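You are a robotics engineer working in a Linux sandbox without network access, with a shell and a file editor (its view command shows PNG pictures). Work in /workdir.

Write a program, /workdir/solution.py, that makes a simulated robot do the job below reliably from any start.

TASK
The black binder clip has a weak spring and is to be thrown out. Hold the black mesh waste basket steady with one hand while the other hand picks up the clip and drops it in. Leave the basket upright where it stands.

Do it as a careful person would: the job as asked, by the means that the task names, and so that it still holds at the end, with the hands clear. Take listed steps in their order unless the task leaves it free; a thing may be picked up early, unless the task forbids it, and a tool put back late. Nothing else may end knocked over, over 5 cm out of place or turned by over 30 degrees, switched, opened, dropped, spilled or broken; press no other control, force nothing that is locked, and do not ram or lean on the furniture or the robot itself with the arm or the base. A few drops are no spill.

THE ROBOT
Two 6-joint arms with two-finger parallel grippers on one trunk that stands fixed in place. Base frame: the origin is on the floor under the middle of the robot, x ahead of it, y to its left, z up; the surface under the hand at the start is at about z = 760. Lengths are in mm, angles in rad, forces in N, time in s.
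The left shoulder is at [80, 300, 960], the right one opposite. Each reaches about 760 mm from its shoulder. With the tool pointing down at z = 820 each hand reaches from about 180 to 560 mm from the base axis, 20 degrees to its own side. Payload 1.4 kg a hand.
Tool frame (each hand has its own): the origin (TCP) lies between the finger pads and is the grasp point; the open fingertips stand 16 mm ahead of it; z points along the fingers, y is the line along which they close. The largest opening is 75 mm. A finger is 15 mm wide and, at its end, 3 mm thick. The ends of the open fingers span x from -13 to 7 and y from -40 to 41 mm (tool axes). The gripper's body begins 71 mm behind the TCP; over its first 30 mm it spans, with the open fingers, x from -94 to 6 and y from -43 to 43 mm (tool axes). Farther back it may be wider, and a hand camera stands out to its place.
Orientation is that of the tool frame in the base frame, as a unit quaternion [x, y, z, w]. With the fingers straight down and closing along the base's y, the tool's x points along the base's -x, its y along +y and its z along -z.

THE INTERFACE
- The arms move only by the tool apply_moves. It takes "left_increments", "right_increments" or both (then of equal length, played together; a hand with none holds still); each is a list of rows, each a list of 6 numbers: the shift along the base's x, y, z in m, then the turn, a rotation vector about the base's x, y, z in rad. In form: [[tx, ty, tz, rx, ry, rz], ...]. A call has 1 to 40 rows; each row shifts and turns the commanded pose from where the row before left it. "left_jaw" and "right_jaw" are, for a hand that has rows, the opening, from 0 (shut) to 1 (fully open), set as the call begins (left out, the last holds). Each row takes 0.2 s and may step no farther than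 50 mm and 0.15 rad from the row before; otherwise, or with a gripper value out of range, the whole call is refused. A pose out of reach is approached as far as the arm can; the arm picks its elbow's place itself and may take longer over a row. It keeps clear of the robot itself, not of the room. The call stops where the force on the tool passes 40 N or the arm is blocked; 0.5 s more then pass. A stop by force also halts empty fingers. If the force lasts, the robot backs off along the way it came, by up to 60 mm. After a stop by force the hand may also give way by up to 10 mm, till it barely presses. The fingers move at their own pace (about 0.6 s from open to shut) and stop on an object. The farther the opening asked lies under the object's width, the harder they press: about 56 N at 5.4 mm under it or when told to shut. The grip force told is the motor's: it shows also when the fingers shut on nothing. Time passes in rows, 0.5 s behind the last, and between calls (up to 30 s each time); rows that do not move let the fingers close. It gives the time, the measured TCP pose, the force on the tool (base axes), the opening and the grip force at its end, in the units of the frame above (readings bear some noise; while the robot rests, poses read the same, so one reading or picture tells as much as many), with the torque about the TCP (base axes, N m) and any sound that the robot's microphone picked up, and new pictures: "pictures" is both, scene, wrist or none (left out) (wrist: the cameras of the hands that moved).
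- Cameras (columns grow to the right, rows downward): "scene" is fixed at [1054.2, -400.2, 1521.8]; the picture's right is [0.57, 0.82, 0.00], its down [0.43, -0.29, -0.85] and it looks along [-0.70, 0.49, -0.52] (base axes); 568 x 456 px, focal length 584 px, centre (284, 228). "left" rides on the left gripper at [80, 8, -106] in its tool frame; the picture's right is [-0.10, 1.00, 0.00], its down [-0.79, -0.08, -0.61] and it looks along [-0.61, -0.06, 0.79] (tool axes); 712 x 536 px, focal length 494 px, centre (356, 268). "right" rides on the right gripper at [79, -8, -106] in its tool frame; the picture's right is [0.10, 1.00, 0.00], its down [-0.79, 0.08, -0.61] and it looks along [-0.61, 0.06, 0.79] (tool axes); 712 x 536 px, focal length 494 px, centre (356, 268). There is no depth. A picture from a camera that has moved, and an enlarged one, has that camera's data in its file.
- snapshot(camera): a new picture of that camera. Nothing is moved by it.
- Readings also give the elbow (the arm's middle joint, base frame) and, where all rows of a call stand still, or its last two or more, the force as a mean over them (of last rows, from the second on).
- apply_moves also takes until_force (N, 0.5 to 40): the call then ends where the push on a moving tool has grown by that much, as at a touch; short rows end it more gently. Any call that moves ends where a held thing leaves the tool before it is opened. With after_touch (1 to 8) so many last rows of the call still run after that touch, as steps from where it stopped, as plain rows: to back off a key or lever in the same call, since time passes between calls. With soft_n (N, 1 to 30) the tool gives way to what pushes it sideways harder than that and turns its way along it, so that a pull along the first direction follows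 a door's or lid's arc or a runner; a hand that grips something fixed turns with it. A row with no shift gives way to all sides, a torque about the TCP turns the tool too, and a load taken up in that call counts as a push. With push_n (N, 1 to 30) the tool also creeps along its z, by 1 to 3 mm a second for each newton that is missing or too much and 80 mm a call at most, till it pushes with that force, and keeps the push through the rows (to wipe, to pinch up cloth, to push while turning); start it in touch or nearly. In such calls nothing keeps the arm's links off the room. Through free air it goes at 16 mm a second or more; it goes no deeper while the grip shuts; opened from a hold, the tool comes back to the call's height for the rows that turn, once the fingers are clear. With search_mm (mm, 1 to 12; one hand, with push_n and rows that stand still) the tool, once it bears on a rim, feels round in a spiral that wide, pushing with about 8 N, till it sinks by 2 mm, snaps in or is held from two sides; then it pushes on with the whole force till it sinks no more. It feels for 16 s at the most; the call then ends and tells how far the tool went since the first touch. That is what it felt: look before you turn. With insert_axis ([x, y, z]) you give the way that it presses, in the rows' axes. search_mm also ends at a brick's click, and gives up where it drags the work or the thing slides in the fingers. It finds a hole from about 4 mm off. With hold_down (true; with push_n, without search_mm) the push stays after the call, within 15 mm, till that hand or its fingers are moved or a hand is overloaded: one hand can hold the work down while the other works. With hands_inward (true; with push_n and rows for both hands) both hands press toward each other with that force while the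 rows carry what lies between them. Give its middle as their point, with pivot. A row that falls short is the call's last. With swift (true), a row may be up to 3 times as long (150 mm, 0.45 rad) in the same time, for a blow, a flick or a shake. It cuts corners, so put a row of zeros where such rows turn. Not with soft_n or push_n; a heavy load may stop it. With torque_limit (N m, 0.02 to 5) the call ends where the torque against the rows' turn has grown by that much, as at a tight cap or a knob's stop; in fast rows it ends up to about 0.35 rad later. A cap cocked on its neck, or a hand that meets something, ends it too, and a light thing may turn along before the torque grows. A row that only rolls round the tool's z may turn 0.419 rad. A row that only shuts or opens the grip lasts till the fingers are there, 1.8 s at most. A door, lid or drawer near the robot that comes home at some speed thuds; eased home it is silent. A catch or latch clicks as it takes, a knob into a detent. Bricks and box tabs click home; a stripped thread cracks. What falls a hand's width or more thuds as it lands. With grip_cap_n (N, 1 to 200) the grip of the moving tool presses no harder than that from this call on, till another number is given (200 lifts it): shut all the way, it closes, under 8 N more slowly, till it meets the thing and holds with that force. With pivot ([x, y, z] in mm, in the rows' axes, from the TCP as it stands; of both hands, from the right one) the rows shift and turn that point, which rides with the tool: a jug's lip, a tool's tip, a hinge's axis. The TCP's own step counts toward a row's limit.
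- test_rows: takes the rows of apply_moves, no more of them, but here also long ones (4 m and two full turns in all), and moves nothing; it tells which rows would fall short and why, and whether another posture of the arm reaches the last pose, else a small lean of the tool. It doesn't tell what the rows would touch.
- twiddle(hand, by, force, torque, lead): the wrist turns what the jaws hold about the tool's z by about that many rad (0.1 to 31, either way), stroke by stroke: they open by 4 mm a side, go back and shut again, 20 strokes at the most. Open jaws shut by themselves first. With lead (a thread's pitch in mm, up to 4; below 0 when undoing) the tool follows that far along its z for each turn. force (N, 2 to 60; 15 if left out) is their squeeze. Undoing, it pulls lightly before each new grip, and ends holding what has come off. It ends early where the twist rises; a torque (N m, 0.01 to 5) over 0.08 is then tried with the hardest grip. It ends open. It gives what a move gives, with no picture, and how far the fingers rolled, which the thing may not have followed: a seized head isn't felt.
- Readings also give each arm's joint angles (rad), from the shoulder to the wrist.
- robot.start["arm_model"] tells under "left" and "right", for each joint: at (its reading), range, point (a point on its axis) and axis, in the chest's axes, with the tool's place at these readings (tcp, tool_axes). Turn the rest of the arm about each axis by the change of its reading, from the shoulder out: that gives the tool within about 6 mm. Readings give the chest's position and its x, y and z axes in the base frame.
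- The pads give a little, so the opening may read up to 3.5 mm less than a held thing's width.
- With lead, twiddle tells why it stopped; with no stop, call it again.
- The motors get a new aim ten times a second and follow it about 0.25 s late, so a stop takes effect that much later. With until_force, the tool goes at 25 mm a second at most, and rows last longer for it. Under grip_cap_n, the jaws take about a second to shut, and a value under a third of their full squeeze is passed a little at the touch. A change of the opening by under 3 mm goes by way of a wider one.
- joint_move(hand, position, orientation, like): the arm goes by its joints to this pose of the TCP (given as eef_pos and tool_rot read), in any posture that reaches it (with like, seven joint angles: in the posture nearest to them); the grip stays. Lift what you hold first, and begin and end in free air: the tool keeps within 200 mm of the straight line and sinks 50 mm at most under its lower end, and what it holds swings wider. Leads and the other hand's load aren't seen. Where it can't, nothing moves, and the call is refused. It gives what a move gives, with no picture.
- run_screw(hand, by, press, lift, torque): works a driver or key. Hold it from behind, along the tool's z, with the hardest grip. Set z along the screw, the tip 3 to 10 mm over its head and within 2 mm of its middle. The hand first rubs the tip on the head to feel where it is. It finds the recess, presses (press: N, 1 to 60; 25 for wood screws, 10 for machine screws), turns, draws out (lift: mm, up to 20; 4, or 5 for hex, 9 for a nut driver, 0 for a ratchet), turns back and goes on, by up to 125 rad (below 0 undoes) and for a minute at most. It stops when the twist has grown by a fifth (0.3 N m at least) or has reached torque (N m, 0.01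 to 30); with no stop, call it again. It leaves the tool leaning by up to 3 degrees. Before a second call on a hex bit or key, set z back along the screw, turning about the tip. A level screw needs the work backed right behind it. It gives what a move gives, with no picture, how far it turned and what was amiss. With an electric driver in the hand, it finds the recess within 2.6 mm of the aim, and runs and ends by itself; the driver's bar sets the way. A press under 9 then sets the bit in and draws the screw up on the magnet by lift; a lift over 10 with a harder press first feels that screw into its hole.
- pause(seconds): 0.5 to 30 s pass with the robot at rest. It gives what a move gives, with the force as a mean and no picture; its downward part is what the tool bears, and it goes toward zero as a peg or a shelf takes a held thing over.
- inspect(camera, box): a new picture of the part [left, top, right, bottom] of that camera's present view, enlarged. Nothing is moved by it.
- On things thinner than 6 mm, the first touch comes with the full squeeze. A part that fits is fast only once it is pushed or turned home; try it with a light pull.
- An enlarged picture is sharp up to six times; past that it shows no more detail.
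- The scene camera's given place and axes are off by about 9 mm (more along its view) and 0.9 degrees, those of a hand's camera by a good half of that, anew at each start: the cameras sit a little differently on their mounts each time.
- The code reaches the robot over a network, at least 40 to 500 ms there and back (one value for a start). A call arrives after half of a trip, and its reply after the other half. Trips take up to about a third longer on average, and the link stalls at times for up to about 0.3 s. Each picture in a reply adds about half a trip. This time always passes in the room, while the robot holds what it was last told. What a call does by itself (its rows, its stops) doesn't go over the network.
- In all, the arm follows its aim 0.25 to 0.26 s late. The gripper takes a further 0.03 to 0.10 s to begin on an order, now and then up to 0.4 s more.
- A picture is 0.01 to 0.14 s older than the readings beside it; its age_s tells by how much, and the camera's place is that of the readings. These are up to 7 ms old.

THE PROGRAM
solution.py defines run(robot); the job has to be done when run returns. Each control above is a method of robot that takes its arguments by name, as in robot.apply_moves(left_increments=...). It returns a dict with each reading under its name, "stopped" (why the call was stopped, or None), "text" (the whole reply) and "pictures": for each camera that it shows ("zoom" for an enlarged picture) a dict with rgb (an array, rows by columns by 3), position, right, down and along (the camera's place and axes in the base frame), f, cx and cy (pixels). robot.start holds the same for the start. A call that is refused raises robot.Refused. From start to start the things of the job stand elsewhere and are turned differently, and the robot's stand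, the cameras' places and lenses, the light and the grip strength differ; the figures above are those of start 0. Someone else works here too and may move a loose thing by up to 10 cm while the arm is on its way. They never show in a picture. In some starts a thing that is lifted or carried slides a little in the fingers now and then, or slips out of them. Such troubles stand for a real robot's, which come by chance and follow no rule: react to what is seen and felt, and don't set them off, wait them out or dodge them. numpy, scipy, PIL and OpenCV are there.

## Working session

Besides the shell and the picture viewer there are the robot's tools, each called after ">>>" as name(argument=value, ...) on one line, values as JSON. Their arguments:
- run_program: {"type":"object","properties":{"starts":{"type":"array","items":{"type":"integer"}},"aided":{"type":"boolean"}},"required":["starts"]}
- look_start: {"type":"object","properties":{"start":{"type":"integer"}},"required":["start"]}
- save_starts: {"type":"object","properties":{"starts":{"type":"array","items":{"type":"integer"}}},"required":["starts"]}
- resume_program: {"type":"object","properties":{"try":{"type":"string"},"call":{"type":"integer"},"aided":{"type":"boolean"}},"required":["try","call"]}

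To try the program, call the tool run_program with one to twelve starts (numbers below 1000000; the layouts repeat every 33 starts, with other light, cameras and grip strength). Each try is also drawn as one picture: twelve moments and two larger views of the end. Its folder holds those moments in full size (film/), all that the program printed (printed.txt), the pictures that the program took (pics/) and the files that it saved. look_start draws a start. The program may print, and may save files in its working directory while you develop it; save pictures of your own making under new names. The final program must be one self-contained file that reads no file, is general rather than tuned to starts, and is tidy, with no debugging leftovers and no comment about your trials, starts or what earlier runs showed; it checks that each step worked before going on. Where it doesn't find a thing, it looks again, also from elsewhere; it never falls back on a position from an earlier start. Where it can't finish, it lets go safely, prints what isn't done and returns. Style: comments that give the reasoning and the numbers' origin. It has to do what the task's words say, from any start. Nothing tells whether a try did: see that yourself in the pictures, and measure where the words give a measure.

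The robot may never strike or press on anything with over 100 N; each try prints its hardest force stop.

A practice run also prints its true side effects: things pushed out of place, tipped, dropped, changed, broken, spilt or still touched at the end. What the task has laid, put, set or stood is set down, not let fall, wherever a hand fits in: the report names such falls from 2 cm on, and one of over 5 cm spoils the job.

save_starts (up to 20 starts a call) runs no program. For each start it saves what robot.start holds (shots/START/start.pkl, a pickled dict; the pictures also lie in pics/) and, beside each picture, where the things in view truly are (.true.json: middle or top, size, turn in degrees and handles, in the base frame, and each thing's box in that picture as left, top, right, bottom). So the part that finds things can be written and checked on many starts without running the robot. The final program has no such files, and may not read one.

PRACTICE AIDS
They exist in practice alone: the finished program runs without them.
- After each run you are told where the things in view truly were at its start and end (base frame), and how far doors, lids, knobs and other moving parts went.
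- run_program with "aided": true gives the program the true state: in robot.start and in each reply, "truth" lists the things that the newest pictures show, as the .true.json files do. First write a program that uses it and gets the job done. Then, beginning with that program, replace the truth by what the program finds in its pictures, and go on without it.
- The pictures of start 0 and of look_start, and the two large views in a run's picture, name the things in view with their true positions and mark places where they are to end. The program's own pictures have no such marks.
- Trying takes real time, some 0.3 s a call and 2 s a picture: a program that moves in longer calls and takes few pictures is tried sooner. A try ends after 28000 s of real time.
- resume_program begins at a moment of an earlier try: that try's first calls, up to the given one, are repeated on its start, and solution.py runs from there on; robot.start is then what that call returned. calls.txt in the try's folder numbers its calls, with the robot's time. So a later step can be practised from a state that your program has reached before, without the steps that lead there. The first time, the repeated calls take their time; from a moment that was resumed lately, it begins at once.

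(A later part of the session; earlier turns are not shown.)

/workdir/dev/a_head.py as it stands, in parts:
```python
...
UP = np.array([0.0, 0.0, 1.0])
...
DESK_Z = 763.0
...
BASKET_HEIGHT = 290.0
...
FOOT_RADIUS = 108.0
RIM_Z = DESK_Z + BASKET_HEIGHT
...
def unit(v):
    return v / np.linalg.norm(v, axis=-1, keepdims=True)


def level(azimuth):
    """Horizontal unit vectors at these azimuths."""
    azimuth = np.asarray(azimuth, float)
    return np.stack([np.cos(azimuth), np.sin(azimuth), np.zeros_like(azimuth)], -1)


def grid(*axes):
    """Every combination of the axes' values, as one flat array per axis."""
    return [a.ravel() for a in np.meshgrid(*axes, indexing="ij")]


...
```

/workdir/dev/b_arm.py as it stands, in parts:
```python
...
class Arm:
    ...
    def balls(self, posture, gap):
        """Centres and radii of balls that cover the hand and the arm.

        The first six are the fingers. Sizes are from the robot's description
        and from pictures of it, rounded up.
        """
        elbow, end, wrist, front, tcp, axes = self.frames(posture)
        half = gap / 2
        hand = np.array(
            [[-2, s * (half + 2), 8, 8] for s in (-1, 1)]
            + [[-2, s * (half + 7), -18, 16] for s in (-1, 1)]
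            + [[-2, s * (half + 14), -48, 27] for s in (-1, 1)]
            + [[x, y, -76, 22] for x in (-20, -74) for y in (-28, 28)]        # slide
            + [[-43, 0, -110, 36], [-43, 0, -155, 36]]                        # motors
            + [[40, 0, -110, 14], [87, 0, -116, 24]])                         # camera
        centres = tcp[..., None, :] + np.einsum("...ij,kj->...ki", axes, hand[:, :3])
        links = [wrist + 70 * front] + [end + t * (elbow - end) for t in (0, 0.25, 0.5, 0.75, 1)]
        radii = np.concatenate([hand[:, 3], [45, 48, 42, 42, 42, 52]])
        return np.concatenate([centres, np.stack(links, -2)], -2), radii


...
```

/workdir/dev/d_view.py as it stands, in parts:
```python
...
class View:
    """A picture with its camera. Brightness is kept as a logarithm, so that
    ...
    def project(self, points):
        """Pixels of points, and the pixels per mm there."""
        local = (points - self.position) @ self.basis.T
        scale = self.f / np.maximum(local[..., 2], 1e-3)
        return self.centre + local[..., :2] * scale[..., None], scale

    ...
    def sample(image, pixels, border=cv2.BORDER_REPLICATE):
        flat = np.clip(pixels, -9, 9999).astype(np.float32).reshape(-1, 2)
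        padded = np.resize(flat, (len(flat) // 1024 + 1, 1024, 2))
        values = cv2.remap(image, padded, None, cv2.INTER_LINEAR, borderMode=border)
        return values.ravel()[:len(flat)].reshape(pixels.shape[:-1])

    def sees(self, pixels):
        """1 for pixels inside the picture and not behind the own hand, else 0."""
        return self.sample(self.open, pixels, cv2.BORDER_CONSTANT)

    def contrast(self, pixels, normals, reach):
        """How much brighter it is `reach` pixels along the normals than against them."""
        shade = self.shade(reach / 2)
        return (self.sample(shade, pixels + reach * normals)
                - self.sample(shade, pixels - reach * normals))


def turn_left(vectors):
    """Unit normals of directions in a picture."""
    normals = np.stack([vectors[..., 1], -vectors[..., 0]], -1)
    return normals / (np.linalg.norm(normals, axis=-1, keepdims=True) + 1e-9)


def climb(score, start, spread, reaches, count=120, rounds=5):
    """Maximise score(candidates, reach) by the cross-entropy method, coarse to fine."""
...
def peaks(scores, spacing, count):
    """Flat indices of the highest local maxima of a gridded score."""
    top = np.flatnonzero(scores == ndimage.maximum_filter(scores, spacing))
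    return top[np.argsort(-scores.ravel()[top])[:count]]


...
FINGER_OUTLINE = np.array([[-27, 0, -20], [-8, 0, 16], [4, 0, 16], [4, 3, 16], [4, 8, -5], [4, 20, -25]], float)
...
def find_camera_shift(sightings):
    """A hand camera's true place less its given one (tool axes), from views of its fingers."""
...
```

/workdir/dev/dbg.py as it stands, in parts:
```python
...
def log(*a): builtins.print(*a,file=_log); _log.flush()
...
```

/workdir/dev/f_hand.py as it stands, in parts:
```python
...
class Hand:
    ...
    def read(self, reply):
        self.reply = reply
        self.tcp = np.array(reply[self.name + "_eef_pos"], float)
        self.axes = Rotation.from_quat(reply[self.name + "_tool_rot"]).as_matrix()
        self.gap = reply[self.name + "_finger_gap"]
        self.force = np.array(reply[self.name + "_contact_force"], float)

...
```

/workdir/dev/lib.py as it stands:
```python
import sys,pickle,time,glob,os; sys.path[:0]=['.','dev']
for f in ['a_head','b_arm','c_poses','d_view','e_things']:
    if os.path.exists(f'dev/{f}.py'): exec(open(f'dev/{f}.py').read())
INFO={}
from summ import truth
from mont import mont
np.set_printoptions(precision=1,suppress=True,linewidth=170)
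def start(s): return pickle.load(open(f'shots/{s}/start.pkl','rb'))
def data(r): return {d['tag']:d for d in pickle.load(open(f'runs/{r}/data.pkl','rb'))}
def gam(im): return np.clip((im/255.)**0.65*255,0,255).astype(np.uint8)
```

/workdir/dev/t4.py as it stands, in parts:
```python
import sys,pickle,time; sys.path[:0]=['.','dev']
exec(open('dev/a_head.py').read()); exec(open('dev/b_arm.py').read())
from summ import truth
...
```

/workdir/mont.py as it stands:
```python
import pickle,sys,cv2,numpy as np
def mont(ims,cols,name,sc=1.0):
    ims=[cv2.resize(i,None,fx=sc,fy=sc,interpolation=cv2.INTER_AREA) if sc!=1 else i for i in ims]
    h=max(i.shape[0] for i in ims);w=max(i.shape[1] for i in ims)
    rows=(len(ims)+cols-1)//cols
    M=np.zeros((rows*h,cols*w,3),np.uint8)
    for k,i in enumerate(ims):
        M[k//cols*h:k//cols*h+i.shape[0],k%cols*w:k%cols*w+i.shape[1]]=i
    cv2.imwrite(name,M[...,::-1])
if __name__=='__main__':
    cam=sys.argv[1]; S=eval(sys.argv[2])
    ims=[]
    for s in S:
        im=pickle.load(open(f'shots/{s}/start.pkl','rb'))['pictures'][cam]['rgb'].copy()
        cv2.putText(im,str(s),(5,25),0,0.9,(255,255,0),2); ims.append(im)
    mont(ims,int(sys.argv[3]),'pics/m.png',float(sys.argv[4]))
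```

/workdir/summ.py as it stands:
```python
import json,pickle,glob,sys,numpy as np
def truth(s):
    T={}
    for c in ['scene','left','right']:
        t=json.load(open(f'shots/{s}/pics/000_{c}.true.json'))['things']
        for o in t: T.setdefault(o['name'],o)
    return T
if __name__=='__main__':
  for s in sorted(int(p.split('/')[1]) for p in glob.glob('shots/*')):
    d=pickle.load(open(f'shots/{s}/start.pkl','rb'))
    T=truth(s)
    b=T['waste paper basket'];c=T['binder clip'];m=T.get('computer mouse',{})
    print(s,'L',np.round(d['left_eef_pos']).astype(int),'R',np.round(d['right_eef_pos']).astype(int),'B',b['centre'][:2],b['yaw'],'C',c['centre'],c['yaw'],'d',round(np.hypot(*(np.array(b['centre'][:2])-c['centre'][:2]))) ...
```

View /workdir/pics/m.png

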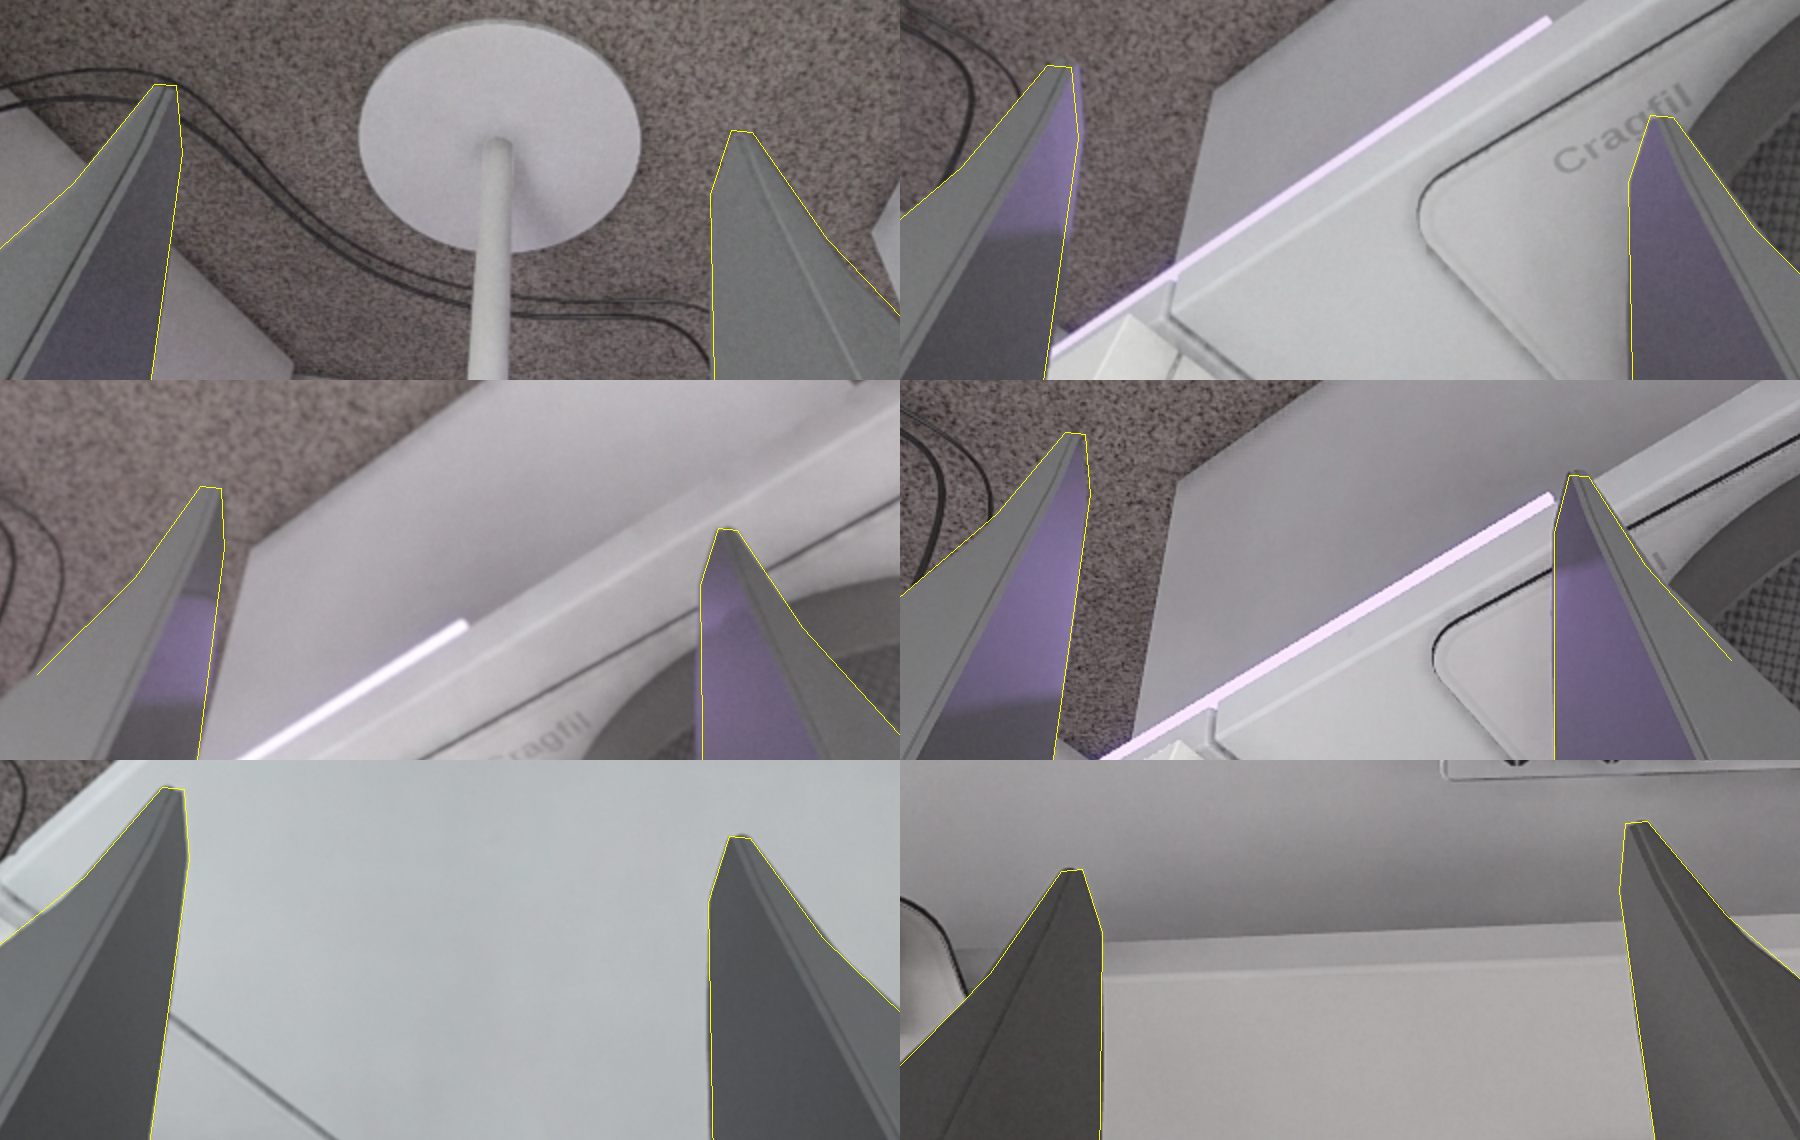

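```bash
cd /workdir; python3 - <<'E'
import re
s=open('dev/d_view.py').read()
s=re.sub(r"FINGER_OUTLINE = .*","FINGER_OUTLINE = np.array([[-30.5, 0, -20], [-4.4, 0, 16], [6.7, 0, 16], [6.7, 3, 16],\n                           [5.6, 7.4, -5], [6.6, 13.3, -25]])",s)
s+='''

def mask_hand(view, tcp, axes, gap):
    """Mark the part of a hand camera's view that its own fingers and their slide cover."""
    foot = [[-55, 0, -55], [-55, 32, -55], [7, 32, -55], [7, 0, -55]]
    parts = [(np.vstack([FINGER_OUTLINE, foot]) + [0, gap / 2, 0]) * [1, side, 1] for side in (-1, 1)]
    parts.append(np.stack(grid([-94, -35], [-70, 70], [-55, -70]), -1))
    for part in parts:
        pixels = view.project(tcp + part @ axes.T)[0]
        cv2.fillConvexPoly(view.open, cv2.convexHull(pixels.astype(np.int32)), 0)
    view.open = cv2.erode(view.open, np.ones((7, 7)))
'''
open('dev/d_view.py','w').write(s)
s=open('dev/b_arm.py').read()
s=s.replace("[[-2, s * (half + 2), 8, 8]","[[-1, s * (half + 2), 8, 8]").replace("[[-2, s * (half + 7), -18, 16]","[[-11, s * (half + 5), -18, 19]").replace("[[-2, s * (half + 14), -48, 27]","[[-22, s * (half + 12), -48, 31]")
open('dev/b_arm.py','w').write(s)
E
cat > dev/e_things.py <<'E'
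# ---------------------------------------------------------------- the basket

# The band under the rim is taken as the hull of two rings. For each: the radius
# of its middle line, its depth under the rim's top and half its thickness.
BAND = np.array([[126.0, 4.0, 4.0], [125.0, 14.0, 2.0]])


def leaning(tilts):
    """Rotation matrices for small turns about the base's x and y."""
    return Rotation.from_rotvec(np.pad(tilts, ((0, 0), (0, 1)))).as_matrix()


def band_outline(view, rims, tilts, count):
    """Pixels along the band's two edges, and the normals that point out of it."""
    ring = level(np.arange(count) * 2 * np.pi / count)
    turn = leaning(tilts).transpose(0, 2, 1)
    lines = [view.project(rims[:, None] + (ring * radius - UP * depth) @ turn)
             for radius, depth, _ in BAND]
    (upper, scale), (lower, _) = lines
    normals = turn_left(np.roll(upper, -1, 1) - np.roll(upper, 1, 1))
    drop = ((lower - upper) * normals).sum(-1)
    thick = BAND[0, 2] * scale, BAND[1, 2] * scale
    edges = [np.where((side * drop + thick[1] > thick[0])[..., None],
                      lower + side * normals * thick[1][..., None],
                      upper + side * normals * thick[0][..., None]) for side in (1, -1)]
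    return edges, [normals, -normals]


def rim_score(view, rims, tilts, reach, count=180):
    """Evidence for a rim: a dark, plain band between two unbroken edges.

    Contrast is averaged along short arcs before its sign is dropped, which
    cancels the mesh's own texture and allows a lighter or darker background.
    """
    edges, normals = band_outline(view, rims, tilts, count)
    middle = (edges[0] + edges[1]) / 2
    seen = view.sees(middle) * view.sees(edges[0]) * view.sees(edges[1])

    def arcs(values):
        return (values * seen).reshape(len(rims), -1, 4).mean(-1)

    evidence = sum(np.abs(arcs(np.tanh(view.contrast(edge, normal, reach) / 0.3)))
                   for edge, normal in zip(edges, normals))
    shade = view.sample(view.shade(1.0), middle)
    rough = np.abs(shade - np.roll(shade, 1, 1))
    bright = np.maximum(0, shade - np.log(90))
    return (evidence - arcs(0.4 + np.tanh(rough / 0.25) + 2 * bright)).mean(-1)


def find_basket(view):
    """The middle of the basket's mouth and the fit's quality, from the scene camera."""
    def score(places, reach):
        rims = np.column_stack([places[:, :2], RIM_Z + places[:, 2]])
        # The floor of the basket is a solid black disc.
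        floor = view.project(rims[:, None] - UP * (BASKET_HEIGHT - 10)
                             + 0.7 * FOOT_RADIUS * level(np.arange(12) * np.pi / 6))[0]
        bright = np.maximum(0, view.sample(view.shade(2.0), floor) - np.log(70)) * view.sees(floor)
        return (rim_score(view, rims, np.zeros((len(rims), 2)), reach, 96)
                - bright.mean(-1) - 0.03 * (places[:, 2] / 12) ** 2)

    xs, ys = np.arange(250, 850, 5.0), np.arange(-550, 550, 5.0)
    places = np.stack(grid(xs, ys, [0]), -1)
    scores = np.concatenate([score(part, 2) for part in np.array_split(places, 20)])
    starts = places[peaks(scores.reshape(len(xs), -1), 7, 6)]
    place, quality = max((climb(score, s, [3, 3, 6], (2, 1.2), 64) for s in starts),
                         key=lambda r: r[1])
    return place + UP * RIM_Z, quality


def fit_rim(view, rim, tilt, doubt):
    """The rim's middle and lean as a hand's camera sees them, within about `doubt` mm of `rim`.

    The lean is that of the hand: it is up to 6 degrees off its readings.
    """
    def score(poses, reach):
        prior = (((poses[:, :3] - rim) / doubt) ** 2).sum(-1) + (((poses[:, 3:] - tilt) / 0.05) ** 2).sum(-1)
        return rim_score(view, poses[:, :3], poses[:, 3:], reach) - 0.004 * prior

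    steps = np.linspace(-2, 2, 17) * doubt
    poses = np.stack(grid(*(steps + r for r in rim), *tilt[:, None]), -1)
    scores = np.concatenate([score(part, 7) for part in np.array_split(poses, 8)])
    starts = poses[peaks(scores.reshape(3 * [len(steps)]), 3, 4)]
    pose, quality = max((climb(score, s, [4, 4, 4, 0.025, 0.025], (7, 4, 2)) for s in starts),
                        key=lambda r: r[1])
    return pose[:3], pose[3:], quality


# ------------------------------------------------------------------ the clip

# The clip's black body is a prism 32 mm long. Its section, about its middle,
# has y toward the wire handles; fitted to enlarged pictures.
CLIP_WIDTH = 32.0
CLIP_SECTION = np.array([[-9, -8.5], [6, -8.5], [13, -1.5], [13, 1.5], [6, 8.5], [-9, 8.5]])

# The ways it can lie (flat, on its back, on one end): the turn from its own
# axes, the height of its middle, and its width along x, where it is pinched.
RESTS = [(np.eye(3), 8.5, 32.0),
         (Rotation.from_euler("x", 90, degrees=True).as_matrix(), 9.0, 32.0),
         (Rotation.from_euler("y", 90, degrees=True).as_matrix(), 16.0, 17.0)]


def clip_outline(view, poses, rest):
    """Points, outward normals and weights along the outline of the clip's body.

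    A pose is the point on the desk under it, its yaw and the camera's lean.
    """
    turn, height, _ = RESTS[rest]
    yaw = Rotation.from_rotvec(poses[:, 3:4] * UP).as_matrix()
    axes = leaning(poses[:, 4:6]) @ yaw @ turn
    middle = poses[:, :3] + UP * height
    n = len(CLIP_SECTION)
    corners = np.vstack([np.column_stack([np.full(n, s * CLIP_WIDTH / 2), CLIP_SECTION]) for s in (-1, 1)])
    i, j = np.arange(n), (np.arange(n) + 1) % n
    # An edge is on the outline where just one of its two faces is turned to the camera.
    eye = np.einsum("ni,nij->nj", view.position - middle, axes)
    sides = ((eye[:, None, 1:] - CLIP_SECTION) * turn_left(CLIP_SECTION[j] - CLIP_SECTION)).sum(-1) > 0
    ends = [s * eye[:, :1] > CLIP_WIDTH / 2 for s in (-1, 1)]
    on_outline = np.hstack([sides ^ ends[0], sides ^ ends[1], sides ^ np.roll(sides, 1, 1)])
    pixels = view.project(middle[:, None] + corners @ axes.transpose(0, 2, 1))[0]
    first = pixels[:, np.r_[i, i + n, i]]
    edges = pixels[:, np.r_[j, j + n, i + n]] - first
    normals = turn_left(edges)
    normals *= np.sign(((first - pixels.mean(1, keepdims=True)) * normals).sum(-1))[..., None]
    lengths = np.linalg.norm(edges, axis=-1) * on_outline
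    points = first[:, :, None] + edges[:, :, None] * np.linspace(0.08, 0.92, 7)[:, None]
    return points, normals[:, :, None], (lengths / lengths.sum(-1, keepdims=True))[..., None] / 7


def clip_score(view, poses, rest, reach):
    """The share of the clip's outline along which dark meets light."""
    points, normals, weights = clip_outline(view, poses, rest)
    evidence = np.tanh(view.contrast(points, normals, reach) / 0.7)
    return (evidence * view.sees(points) * weights).sum((1, 2))


def dark_spots(view, centre, radius, count):
    """Places on the desk near `centre` that show a clip-sized dark patch in light surroundings."""
    steps = np.arange(-radius, radius + 1, 4.0)
    spots = centre + np.stack(grid(steps, steps, [0]), -1)
    pixels, scale = view.project(spots + UP * 8)
    ring = level(np.arange(16) * np.pi / 8)[:, :2] * scale[:, None, None]
    shade = view.shade(1.0)
    inside = view.sample(shade, pixels[:, None] + 5 * ring).mean(-1)
    outside = np.percentile(view.sample(shade, pixels[:, None] + 26 * ring), 30, axis=-1)
    scores = (outside - inside) * view.sees(pixels) * (scale < 12)
    scores = ndimage.gaussian_filter(scores.reshape(len(steps), -1), 1.0)
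    return [spots[k] for k in peaks(scores, 9, count) if scores.flat[k] > 0.25]


def fit_clip(view, spot, doubt, rests=range(len(RESTS))):
    """Pose, way of lying and fit quality of the clip near `spot`, whose height is good to `doubt` mm."""
    scale = view.project(spot)[1]
    coarse, fine = max(3 * scale, 2), max(0.5 * scale, 1.5)
    ray = unit(spot + UP * 8 - view.position)
    frame = np.array([unit(np.cross(ray, UP)), unit(np.cross(np.cross(ray, UP), ray)), ray])
    depth = min(doubt / abs(ray[2]), 25)

    def poses_of(values):         # places count across and along the line of sight
        return np.column_stack([spot + values[:, :3] @ frame, values[:, 3:]])

    fits = []
    for rest in rests:
        def score(values, reach):
            poses = poses_of(values)
            prior = ((poses[:, 2] - spot[2]) / doubt) ** 2 + ((poses[:, 4:] / 0.05) ** 2).sum(-1)
            return clip_score(view, poses, rest, reach) - 0.006 * prior - 0.04 * (rest > 0)

        across, yaws = np.arange(-9, 10, 3.0), np.arange(24) * np.pi / 12
        values = np.stack(grid(yaws, across, across, [-depth, 0, depth], [0], [0]), -1)[:, [1, 2, 3, 0, 4, 5]]
        scores = score(values, coarse).reshape(len(yaws), -1)
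        by_yaw = scores.max(1)
        tops = np.flatnonzero(by_yaw == ndimage.maximum_filter(by_yaw, 3, mode="wrap"))
        for k in tops[np.argsort(-by_yaw[tops])[:3]]:
            start = values.reshape(len(yaws), -1, 6)[k, scores[k].argmax()]
            best, quality = climb(score, start, [2, 2, depth * 0.7, 0.15, 0.03, 0.03],
                                  (coarse, (coarse * fine) ** 0.5, fine), 64)
            fits.append((poses_of(best[None])[0], rest, quality))
    return max(fits, key=lambda fit: fit[2])
E
cat >> dev/lib.py <<'E'
def draw_rim(im,v,rim,tilt,col=(255,255,0),k=1):
    e,n=band_outline(v,rim[None],np.array(tilt,float)[None],180)
    for x in e:
        for p in x[0]:
            if np.abs(p).max()<3000: cv2.circle(im,tuple(np.round((p+.5)*k-.5).astype(int)),1,col,-1)
def draw_clip(im,v,pose,rest,col=(255,255,0),k=1):
    P,n,w=clip_outline(v,pose[None],rest)
    for p,ww in zip(P[0],w[0]):
        if ww[0]>0: cv2.polylines(im,[np.round((p+.5)*k-.5).astype(np.int32)],False,col,1)
def handview(d,name,shift,key=None):
    v=View(d['pics'][key or name]); v.position=v.position+d['axes']@shift; mask_hand(v,d['tcp'],d['axes'],d['gap']); return v
def shift_of(D,name,tags):
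    return find_camera_shift([(View(D[t]['pics'][name]),D[t]['tcp'],D[t]['axes'],D[t]['gap']) for t in tags])
E
cat > dev/t7.py <<'E'
exec(open('dev/lib.py').read())
for s in range(33):
    d=start(s); T=truth(s); v=View(d['pictures']['scene']); t0=time.time()
    rim,q=find_basket(v); t1=time.time()
    C=T['binder clip']; c=np.array(C['centre'][:2]+[DESK_Z])-15*level(np.radians(C['yaw']+90))
    sp=dark_spots(v,np.append(rim[:2],DESK_Z),480,6)
    F=[fit_clip(v,x,6,[0]) for x in sp]
    print(s,'rim err',rim-(T['waste paper basket']['centre'][:2]+[RIM_Z]),f'q {q:.2f} {t1-t0:.1f}s |',' '.join(f"{np.linalg.norm(f[0]-c):.0f}:{f[2]:.2f}" for f in F),f"yaw {(np.degrees(F[0][0][3])-C['yaw']+90)%180-90:.0f} {time.time()-t1:.1f}s")
E
python3 dev/t7.py
```

```text
Traceback (most recent call last):
  File "/workdir/dev/t7.py", line 8, in <module>
    print(s,'rim err',rim-(T['waste paper basket']['centre'][:2]+[RIM_Z]),f'q {q:.2f} {t1-t0:.1f}s |',' '.join(f"{np.linalg.norm(f[0]-c):.0f}:{f[2]:.2f}" for f in F),f"yaw {(np.degrees(F[0][0][3])-C['yaw']+90)%180-90:.0f} {time.time()-t1:.1f}s")
                                                                                                      ~~~~~~~~^^^^^^^^^^^^^^^^^^^^^^^^^^^^^^^^^^^^^^^^^^^^^^^^^^^^^^^
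  File "/workdir/dev/t7.py", line 8, in <genexpr>
    print(s,'rim err',rim-(T['waste paper basket']['centre'][:2]+[RIM_Z]),f'q {q:.2f} {t1-t0:.1f}s |',' '.join(f"{np.linalg.norm(f[0]-c):.0f}:{f[2]:.2f}" for f in F),f"yaw {(np.degrees(F[0][0][3])-C['yaw']+90)%180-90:.0f} {time.time()-t1:.1f}s")
                                                                                                                                 ~~~~^~
ValueError: operands could not be broadcast together with shapes (6,) (3,) 
```

```bash
cd /workdir; sed -i 's/norm(f\[0\]-c)/norm(f[0][:3]-c)/' dev/t7.py; python3 dev/t7.py
```

```text
0 rim err [-2.3 -2.1  1.4] q 1.01 0.9s | 13:0.76 617:0.45 576:0.63 189:0.36 385:0.34 442:0.43 yaw -1 0.6s
1 rim err [-2.3 -4.3 14.8] q 0.64 0.9s | 860:0.84 559:0.66 17:0.84 453:0.67 123:0.45 654:0.56 yaw 73 0.6s
2 rim err [-11.8   1.   15.6] q 0.89 0.9s | 28:0.77 214:0.54 596:0.54 163:0.46 163:0.46 275:0.42 yaw 0 0.6s
3 rim err [  7.7  17.9 -13.7] q 0.09 0.9s | 900:0.80 23:0.78 810:0.70 45:0.71 694:0.61 235:0.61 yaw 76 0.5s
4 rim err [ -4.3  -3.1 -16.8] q 0.89 0.8s | 157:0.59 11:0.80 762:0.73 623:0.62 376:0.56 756:0.42 yaw -39 0.5s
5 rim err [-0.7 -8.1 -3.1] q 1.08 0.8s | 11:0.78 560:0.50 526:0.53 241:0.63 518:0.55 811:0.61 yaw -1 0.6s
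6 rim err [ 17.  -12.7  -4.6] q 0.85 0.8s | 696:0.43 634:0.35 295:0.63 25:0.72 700:0.82 632:0.54 yaw 11 0.6s
7 rim err [20.9  4.3 -4.3] q 0.76 0.8s | 748:0.68 657:0.63 196:0.55 22:0.63 716:0.61 265:0.39 yaw 21 0.6s
8 rim err [-18.1  13.1  -2.5] q 1.04 0.8s | 29:0.76 380:0.56 390:0.36 368:0.34 237:0.68 336:0.40 yaw -1 0.6s
9 rim err [12.1 -7.2 -1.4] q 0.93 0.9s | 12:0.68 500:0.50 541:0.49 255:0.52 161:0.51 210:0.59 yaw 2 0.7s
10 rim err [ 8.  -2.6  2.3] q 0.71 1.0s | 146:0.61 5:0.71 715:0.56 220:0.39 505:0.46 596:0.41 yaw 51 0.6s
11 rim err [-15.2 -30.   17.4] q 0.89 0.9s | 32:0.83 223:0.45 582:0.42 573:0.49 630:0.58 621:0.36 yaw 1 0.6s
12 rim err [-1.2 -5.2 -1.6] q 0.87 0.8s | 3:0.86 229:0.57 235:0.44 181:0.44 368:0.52 181:0.44 yaw 2 0.6s
13 rim err [11.  11.5  7.3] q 0.74 0.9s | 25:0.82 216:0.53 178:0.52 305:0.51 135:0.36 358:0.44 yaw 0 0.5s
14 rim err [  0.4 -10.3   3.8] q 1.02 0.8s | 11:0.77 353:0.42 741:0.78 372:0.43 332:0.55 380:0.47 yaw -1 0.5s
15 rim err [-4.7 -0.6 17.2] q 0.94 0.8s | 23:0.80 566:0.64 558:0.64 493:0.63 258:0.60 539:0.67 yaw 2 0.6s
16 rim err [-8.   2.4  1.6] q 0.56 0.8s | 15:0.79 269:0.62 199:0.57 313:0.58 579:0.45 570:0.45 yaw 1 0.7s
17 rim err [-1.6  2.1 -5. ] q 0.89 0.9s | 6:0.80 225:0.52 338:0.50 659:0.63 148:0.37 418:0.37 yaw -0 0.6s
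18 rim err [3.9 3.6 4.3] q 0.86 0.8s | 14:0.79 149:0.56 317:0.50 275:0.49 76:0.37 319:0.40 yaw 2 0.5s
19 rim err [-0.7 -6.   2. ] q 1.08 0.8s | 620:0.69 11:0.77 639:0.65 408:0.61 208:0.47 119:0.43 yaw -89 0.5s
20 rim err [ 4.9  4.8 16.3] q 0.95 0.8s | 21:0.78 257:0.37 308:0.40 280:0.37 556:0.67 486:0.35 yaw 1 0.5s
21 rim err [-2.6  1.4 -3.7] q 0.75 0.8s | 724:0.64 537:0.71 625:0.67 577:0.58 497:0.73 512:0.62 yaw 12 0.6s
22 rim err [-17.5   6.4   4.8] q 1.08 1.0s | 547:0.73 17:0.76 759:0.63 582:0.74 62:0.47 224:0.39 yaw -21 0.5s
23 rim err [5. 2. 4.] q 0.36 0.9s | 190:0.79 193:0.53 163:0.46 389:0.51 368:0.55 9:0.72 yaw 83 0.5s
24 rim err [14.9  2.5  8.6] q 0.72 0.8s | 505:0.63 726:0.81 624:0.68 263:0.57 16:0.81 769:0.73 yaw -82 0.5s
25 rim err [  9.2  17.4 -10.7] q 0.79 0.8s | 27:0.88 432:0.71 579:0.62 355:0.53 344:0.54 70:0.59 yaw 2 0.5s
26 rim err [-12.7   7.8 -12.3] q 0.76 0.8s | 549:0.75 431:0.61 418:0.58 271:0.55 656:0.77 694:0.62 yaw -69 0.6s
27 rim err [ 8.6 17.6 11.1] q 0.77 0.8s | 591:0.79 696:0.76 709:0.95 495:0.71 263:0.50 559:0.72 yaw 67 0.6s
28 rim err [ 5.9 -8.6  5.5] q 0.77 0.9s | 15:0.85 100:0.55 645:0.66 679:0.66 657:0.71 547:0.68 yaw -1 0.5s
29 rim err [-4.9  5.1  8.5] q 0.91 0.8s | 18:0.76 197:0.53 341:0.53 286:0.47 291:0.44 137:0.35 yaw -1 0.6s
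30 rim err [ 4.8 -1.5 13.3] q 0.75 0.8s | 10:0.77 189:0.54 680:0.55 251:0.43 336:0.54 125:0.35 yaw 1 0.6s
31 rim err [-11.8  13.9   4.8] q 0.93 0.8s | 18:0.80 683:0.65 694:0.73 364:0.46 93:0.46 388:0.39 yaw -0 0.5s
32 rim err [2.6 2.  1. ] q 0.95 0.8s | 7:0.81 538:0.55 216:0.34 214:0.43 214:0.34 205:0.57 yaw -2 0.6s
```

```bash
cd /workdir && ls -la . dev runs && cat build.sh && cat dev/a_head.py dev/b_arm.py
```

```text
.:
total 72
drwxr-xr-x  8 agent agent  4096 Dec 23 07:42 .
drwxr-xr-x 22 root  root   4096 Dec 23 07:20 ..
drwxr-xr-x  2 agent agent  4096 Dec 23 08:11 __pycache__
-rwxr-xr-x  1 agent agent   172 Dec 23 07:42 build.sh
drwxr-xr-x  2 agent agent  4096 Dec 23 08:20 dev
-rw-r--r--  1 agent agent   306 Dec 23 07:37 mm.py
-rw-r--r--  1 agent agent   764 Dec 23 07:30 mont.py
drwxr-xr-x  2 agent agent  4096 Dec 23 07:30 pics
drwxr-xr-x 10 agent agent  4096 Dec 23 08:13 runs
drwxr-xr-x 35 agent agent  4096 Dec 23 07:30 shots
-rw-r--r--  1 agent agent 22681 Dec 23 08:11 solution.py
drwxr-xr-x  3 agent agent  4096 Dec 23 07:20 start0
-rw-r--r--  1 agent agent   745 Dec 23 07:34 summ.py

dev:
total 104
drwxr-xr-x 2 agent agent 4096 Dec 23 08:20 .
drwxr-xr-x 8 agent agent 4096 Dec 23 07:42 ..
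-rw-r--r-- 1 agent agent 1895 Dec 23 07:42 a_head.py
-rw-r--r-- 1 agent agent 8087 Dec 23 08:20 b_arm.py
-rw-r--r-- 1 agent agent 4257 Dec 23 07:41 c_poses.py
-rw-r--r-- 1 agent agent 5504 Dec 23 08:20 d_view.py
-rw-r--r-- 1 agent agent 1168 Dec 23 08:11 dbg.py
-rw-r--r-- 1 agent agent 9174 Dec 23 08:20 e_things.py
-rw-r--r-- 1 agent agent 4435 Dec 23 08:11 f_hand.py
-rw-r--r-- 1 agent agent 1299 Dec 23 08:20 lib.py
-rw-r--r-- 1 agent agent  638 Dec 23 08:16 show.py
-rw-r--r-- 1 agent agent  750 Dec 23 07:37 t1.py
-rw-r--r-- 1 agent agent  343 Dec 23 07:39 t2.py
-rw-r--r-- 1 agent agent 1093 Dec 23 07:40 t3.py
-rw-r--r-- 1 agent agent 1155 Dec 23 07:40 t4.py
-rw-r--r-- 1 agent agent 1847 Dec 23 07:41 t5.py
-rw-r--r-- 1 agent agent 1600 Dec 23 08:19 t6.py
-rw-r--r-- 1 agent agent  606 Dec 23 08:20 t7.py
-rw-r--r-- 1 agent agent  465 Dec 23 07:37 util.py
-rw-r--r-- 1 agent agent 2829 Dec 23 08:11 x_aided.py

runs:
total 40
drwxr-xr-x 10 agent agent 4096 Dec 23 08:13 .
drwxr-xr-x  8 agent agent 4096 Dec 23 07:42 ..
drwxr-xr-x  4 agent agent 4096 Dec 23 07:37 003_start0
drwxr-xr-x  4 agent agent 4096 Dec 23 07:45 004_start1
drwxr-xr-x  4 agent agent 4096 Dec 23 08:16 005_start0
drwxr-xr-x  4 agent agent 4096 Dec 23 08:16 005_start13
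drwxr-xr-x  4 agent agent 4096 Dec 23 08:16 005_start22
drwxr-xr-x  4 agent agent 4096 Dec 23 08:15 005_start25
drwxr-xr-x  4 agent agent 4096 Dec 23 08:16 005_start26
drwxr-xr-x  4 agent agent 4096 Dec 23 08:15 005_start8
#!/bin/bash
# usage: build.sh part...   (debug build)
cd /workdir/dev; for f in "$@"; do cat $f.py; echo; echo; done > ../solution.py; python3 -m py_compile ../solution.py
"""Hold the mesh waste basket by its rim with one hand; pick up the binder clip
with the other and drop it in.

The scene camera tells roughly where both things are. The joints are soft, so
the last centimetres are steered by each hand's own camera, which is first
calibrated on the fingertips that it sees. Lengths are in mm, angles in rad.
"""
import cv2
import numpy as np
from scipy import ndimage, optimize
from scipy.spatial.transform import Rotation, Slerp

UP = np.array([0.0, 0.0, 1.0])

# The surface is given as z = 760; both things stand on a 3 mm mat.
DESK_Z = 763.0

# The basket, measured in enlarged pictures: a mesh cone under a solid band.
BASKET_HEIGHT = 290.0
RIM_RADIUS = 130.0
FOOT_RADIUS = 108.0
RIM_Z = DESK_Z + BASKET_HEIGHT

MAX_GAP = 75.0


class Trouble(Exception):
    """A step failed in a way that the program cannot put right."""


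def unit(v):
    return v / np.linalg.norm(v, axis=-1, keepdims=True)


def level(azimuth):
    """Horizontal unit vectors at these azimuths."""
    azimuth = np.asarray(azimuth, float)
    return np.stack([np.cos(azimuth), np.sin(azimuth), np.zeros_like(azimuth)], -1)


def grid(*axes):
    """Every combination of the axes' values, as one flat array per axis."""
    return [a.ravel() for a in np.meshgrid(*axes, indexing="ij")]


def tool_axes(closing, tilt, cant=0.0):
    """Tool orientations whose fingers close along the azimuth `closing`.

    The fingers point down, then swing by `tilt` about the closing line, away
    from the camera's side; `cant` raises one end of the closing line.
    """
    tilt, cant = np.asarray(tilt)[..., None], np.asarray(cant)[..., None]
    y = level(closing) * np.cos(cant) + UP * np.sin(cant)
    down = level(closing) * np.sin(cant) - UP * np.cos(cant)
    z = down * np.cos(tilt) + level(np.asarray(closing) - np.pi / 2) * np.sin(tilt)
    return np.stack([np.cross(y, z), y, z], -1)
# ---------------------------------------------------------------- kinematics

class Arm:
    """Closed-form kinematics of one arm, built from the robot's own arm model.

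    A posture is six angles: the azimuth of the arm's plane, the downward pitch
    of the upper arm, of the forearm and of the wrist link in that plane, the
    tool's bend out of the plane, and its roll.
    """

    def __init__(self, model, chest):
        joints = [0, 1, 3, 4, 5, 6]          # the third of the seven readings is a dummy
        point = np.array(model["point"])[joints] + chest
        axis = np.array(model["axis"])[joints]
        tcp = np.array(model["tcp"]) + chest
        axes = np.array(model["tool_axes"]).T
        wrist = point[4] + axis[4] * ((point[5] - point[4]) @ axis[4])
        self.foot = np.append(point[0, :2], point[1, 2])
        self.shoulder_offset = np.linalg.norm(point[1] - self.foot)
        self.links = np.linalg.norm(np.diff([*point[1:4], wrist], axis=0), axis=1)
        self.wrist_in_tool = axes.T @ (wrist - tcp)

        # Carry each joint's range over to the posture's own angles.
        posture = self.solve(tcp, axes)[0]
        side = level(posture[0] + np.pi / 2)
        own_axis = [UP, side, side, side, self.frames(posture)[3], axes[:, 2]]
        sense = np.sign(np.sum(axis * own_axis, axis=1))
        travel = np.array(model["range"])[joints] - np.array(model["at"])[joints, None]
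        self.limits = np.sort(self.joints(posture)[:, None] + sense[:, None] * travel, axis=1)

    @staticmethod
    def joints(posture):
        """Each joint's own angle: pitches count from the link before."""
        angles = np.array(posture)
        angles[..., 2:4] = np.diff(posture[..., 1:4], axis=-1)
        return angles

    def margin(self, posture):
        """How far the nearest joint is from its end."""
        angles = self.joints(posture)
        return np.minimum(angles - self.limits[:, 0], self.limits[:, 1] - angles).min(-1)

    def frames(self, posture):
        """Elbow, forearm's end, wrist, the bend joint's axis, TCP and tool axes."""
        out, side = level(posture[..., 0]), level(posture[..., 0] + np.pi / 2)
        cos, sin = np.cos(posture)[..., None], np.sin(posture)[..., None]
        upper, fore, last = (out * cos[..., i, :] - UP * sin[..., i, :] for i in (1, 2, 3))
        elbow = self.foot + out * self.shoulder_offset + upper * self.links[0]
        end = elbow + fore * self.links[1]
        wrist = end + last * self.links[2]
        front = np.cross(last, side)
        z = last * cos[..., 4, :] + side * sin[..., 4, :]
        x = -front * cos[..., 5, :] - np.cross(z, front) * sin[..., 5, :]
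        axes = np.stack([x, np.cross(z, x), z], -1)
        return elbow, end, wrist, front, wrist - axes @ self.wrist_in_tool, axes

    def solve(self, tcp, axes):
        """Elbow-up postures for these poses, and the reach that is left over."""
        wrist = tcp + axes @ self.wrist_in_tool - self.foot
        azimuth = np.arctan2(wrist[..., 1], wrist[..., 0])
        out, side = level(azimuth), level(azimuth + np.pi / 2)
        x, z = axes[..., 0], axes[..., 2]
        pitch = np.arctan2(-z[..., 2], np.sum(z * out, -1))
        bend = np.arcsin(np.clip(np.sum(z * side, -1), -1, 1))
        front = out * np.sin(pitch)[..., None] + UP * np.cos(pitch)[..., None]
        roll = np.arctan2(-np.sum(x * np.cross(z, front), -1), -np.sum(x * front, -1))
        a, b, c = self.links
        ahead = np.sum(wrist * out, -1) - self.shoulder_offset - c * np.cos(pitch)
        above = wrist[..., 2] + c * np.sin(pitch)
        span = np.hypot(ahead, above)
        line = np.arctan2(-above, ahead)
        upper = line - np.arccos(np.clip((a * a + span ** 2 - b * b) / (2 * a * span), -1, 1))
        fore = line + np.arccos(np.clip((b * b + span ** 2 - a * a) / (2 * b * span), -1, 1))
        return np.stack([azimuth, upper, fore, pitch, bend, roll], -1), a + b - span

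    def balls(self, posture, gap):
        """Centres and radii of balls that cover the hand and the arm.

        The first six are the fingers. Sizes are from the robot's description
        and from pictures of it, rounded up.
        """
        elbow, end, wrist, front, tcp, axes = self.frames(posture)
        half = gap / 2
        hand = np.array(
            [[-1, s * (half + 2), 8, 8] for s in (-1, 1)]
            + [[-11, s * (half + 5), -18, 19] for s in (-1, 1)]
            + [[-22, s * (half + 12), -48, 31] for s in (-1, 1)]
            + [[x, y, -76, 22] for x in (-20, -74) for y in (-28, 28)]        # slide
            + [[-43, 0, -110, 36], [-43, 0, -155, 36]]                        # motors
            + [[40, 0, -110, 14], [87, 0, -116, 24]])                         # camera
        centres = tcp[..., None, :] + np.einsum("...ij,kj->...ki", axes, hand[:, :3])
        links = [wrist + 70 * front] + [end + t * (elbow - end) for t in (0, 0.25, 0.5, 0.75, 1)]
        radii = np.concatenate([hand[:, 3], [45, 48, 42, 42, 42, 52]])
        return np.concatenate([centres, np.stack(links, -2)], -2), radii


# ------------------------------------------------------------ room and paths

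def basket_distance(points, rim):
    """Distance of points from the basket's wall; `rim` is the middle of its mouth."""
    offset = points - rim
    outward = np.hypot(offset[..., 0], offset[..., 1]) - RIM_RADIUS
    wall = np.array([FOOT_RADIUS - RIM_RADIUS, -BASKET_HEIGHT])
    along = np.clip((outward * wall[0] + offset[..., 2] * wall[1]) / (wall @ wall), 0, 1)
    return np.hypot(outward - along * wall[0], offset[..., 2] - along * wall[1])


def trunk_distance(points):
    """Distance from the beam that carries the shoulders (measured in pictures)."""
    outside = np.abs(points - [55.0, 0.0, 850.0]) - [120.0, 415.0, 45.0]
    return np.linalg.norm(np.maximum(outside, 0), axis=-1)


def clearance(centres, radii, rim, other_arm, floor):
    """Free space round each ball: to the basket, trunk, other arm and a floor height."""
    other_centres, other_radii = other_arm
    squares = ((centres ** 2).sum(-1)[..., None] + (other_centres ** 2).sum(-1)
               - 2 * centres @ other_centres.T)
    to_arm = (np.sqrt(np.maximum(squares, 0)) - other_radii).min(-1)
    nearest = np.minimum.reduce([basket_distance(centres, rim), trunk_distance(centres),
                                 to_arm, centres[..., 2] - floor])
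    return nearest - radii


def curve(start, knots, goal, samples):
    """Postures along cubic Bezier curves; `knots` holds the two inner control points."""
    t = np.linspace(0, 1, samples)[:, None]
    return ((1 - t) ** 3 * start + 3 * t * (1 - t) ** 2 * knots[..., :1, :]
            + 3 * t * t * (1 - t) * knots[..., 1:, :] + t ** 3 * goal)


def plan_path(arm, start, goal, gap, room):
    """A short, smooth path of postures that keeps away from what `room` measures.

    The control points are found by the cross-entropy method. 55 mm is the room
    sought: the scene camera's error and the arm's sag together, with some over.
    """
    def cost(knots):
        postures = curve(start, knots, goal, 28)
        centres, radii = arm.balls(postures, gap)
        step = np.linalg.norm(np.diff(centres, axis=1), axis=-1).mean(-1)
        tight = np.maximum(0, 55 - room(centres, radii).min(-1)) / 15
        strain = np.maximum(0, 0.12 - arm.margin(postures)) / 0.02
        stretch = np.maximum(0, 0.3 - arm.joints(postures)[..., 2]) / 0.05
        weight = 1 + tight ** 3 + strain ** 2 + stretch ** 2
        return (step * (weight[:, 1:] + weight[:, :-1])).sum(-1)

    random = np.random.default_rng(0)
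    best = start + np.array([[1 / 3], [2 / 3]]) * (goal - start)
    mean, spread = best, np.full(best.shape, min(0.45, np.abs(goal - start).max()))
    for _ in range(14):
        knots = mean + spread * random.standard_normal((160, *best.shape))
        knots[0], knots[1] = best, mean
        elite = knots[np.argsort(cost(knots))[:16]]
        best, mean, spread = elite[0], elite.mean(0), 0.75 * elite.std(0) + 0.25 * spread
    return curve(start, best, goal, 200)
```

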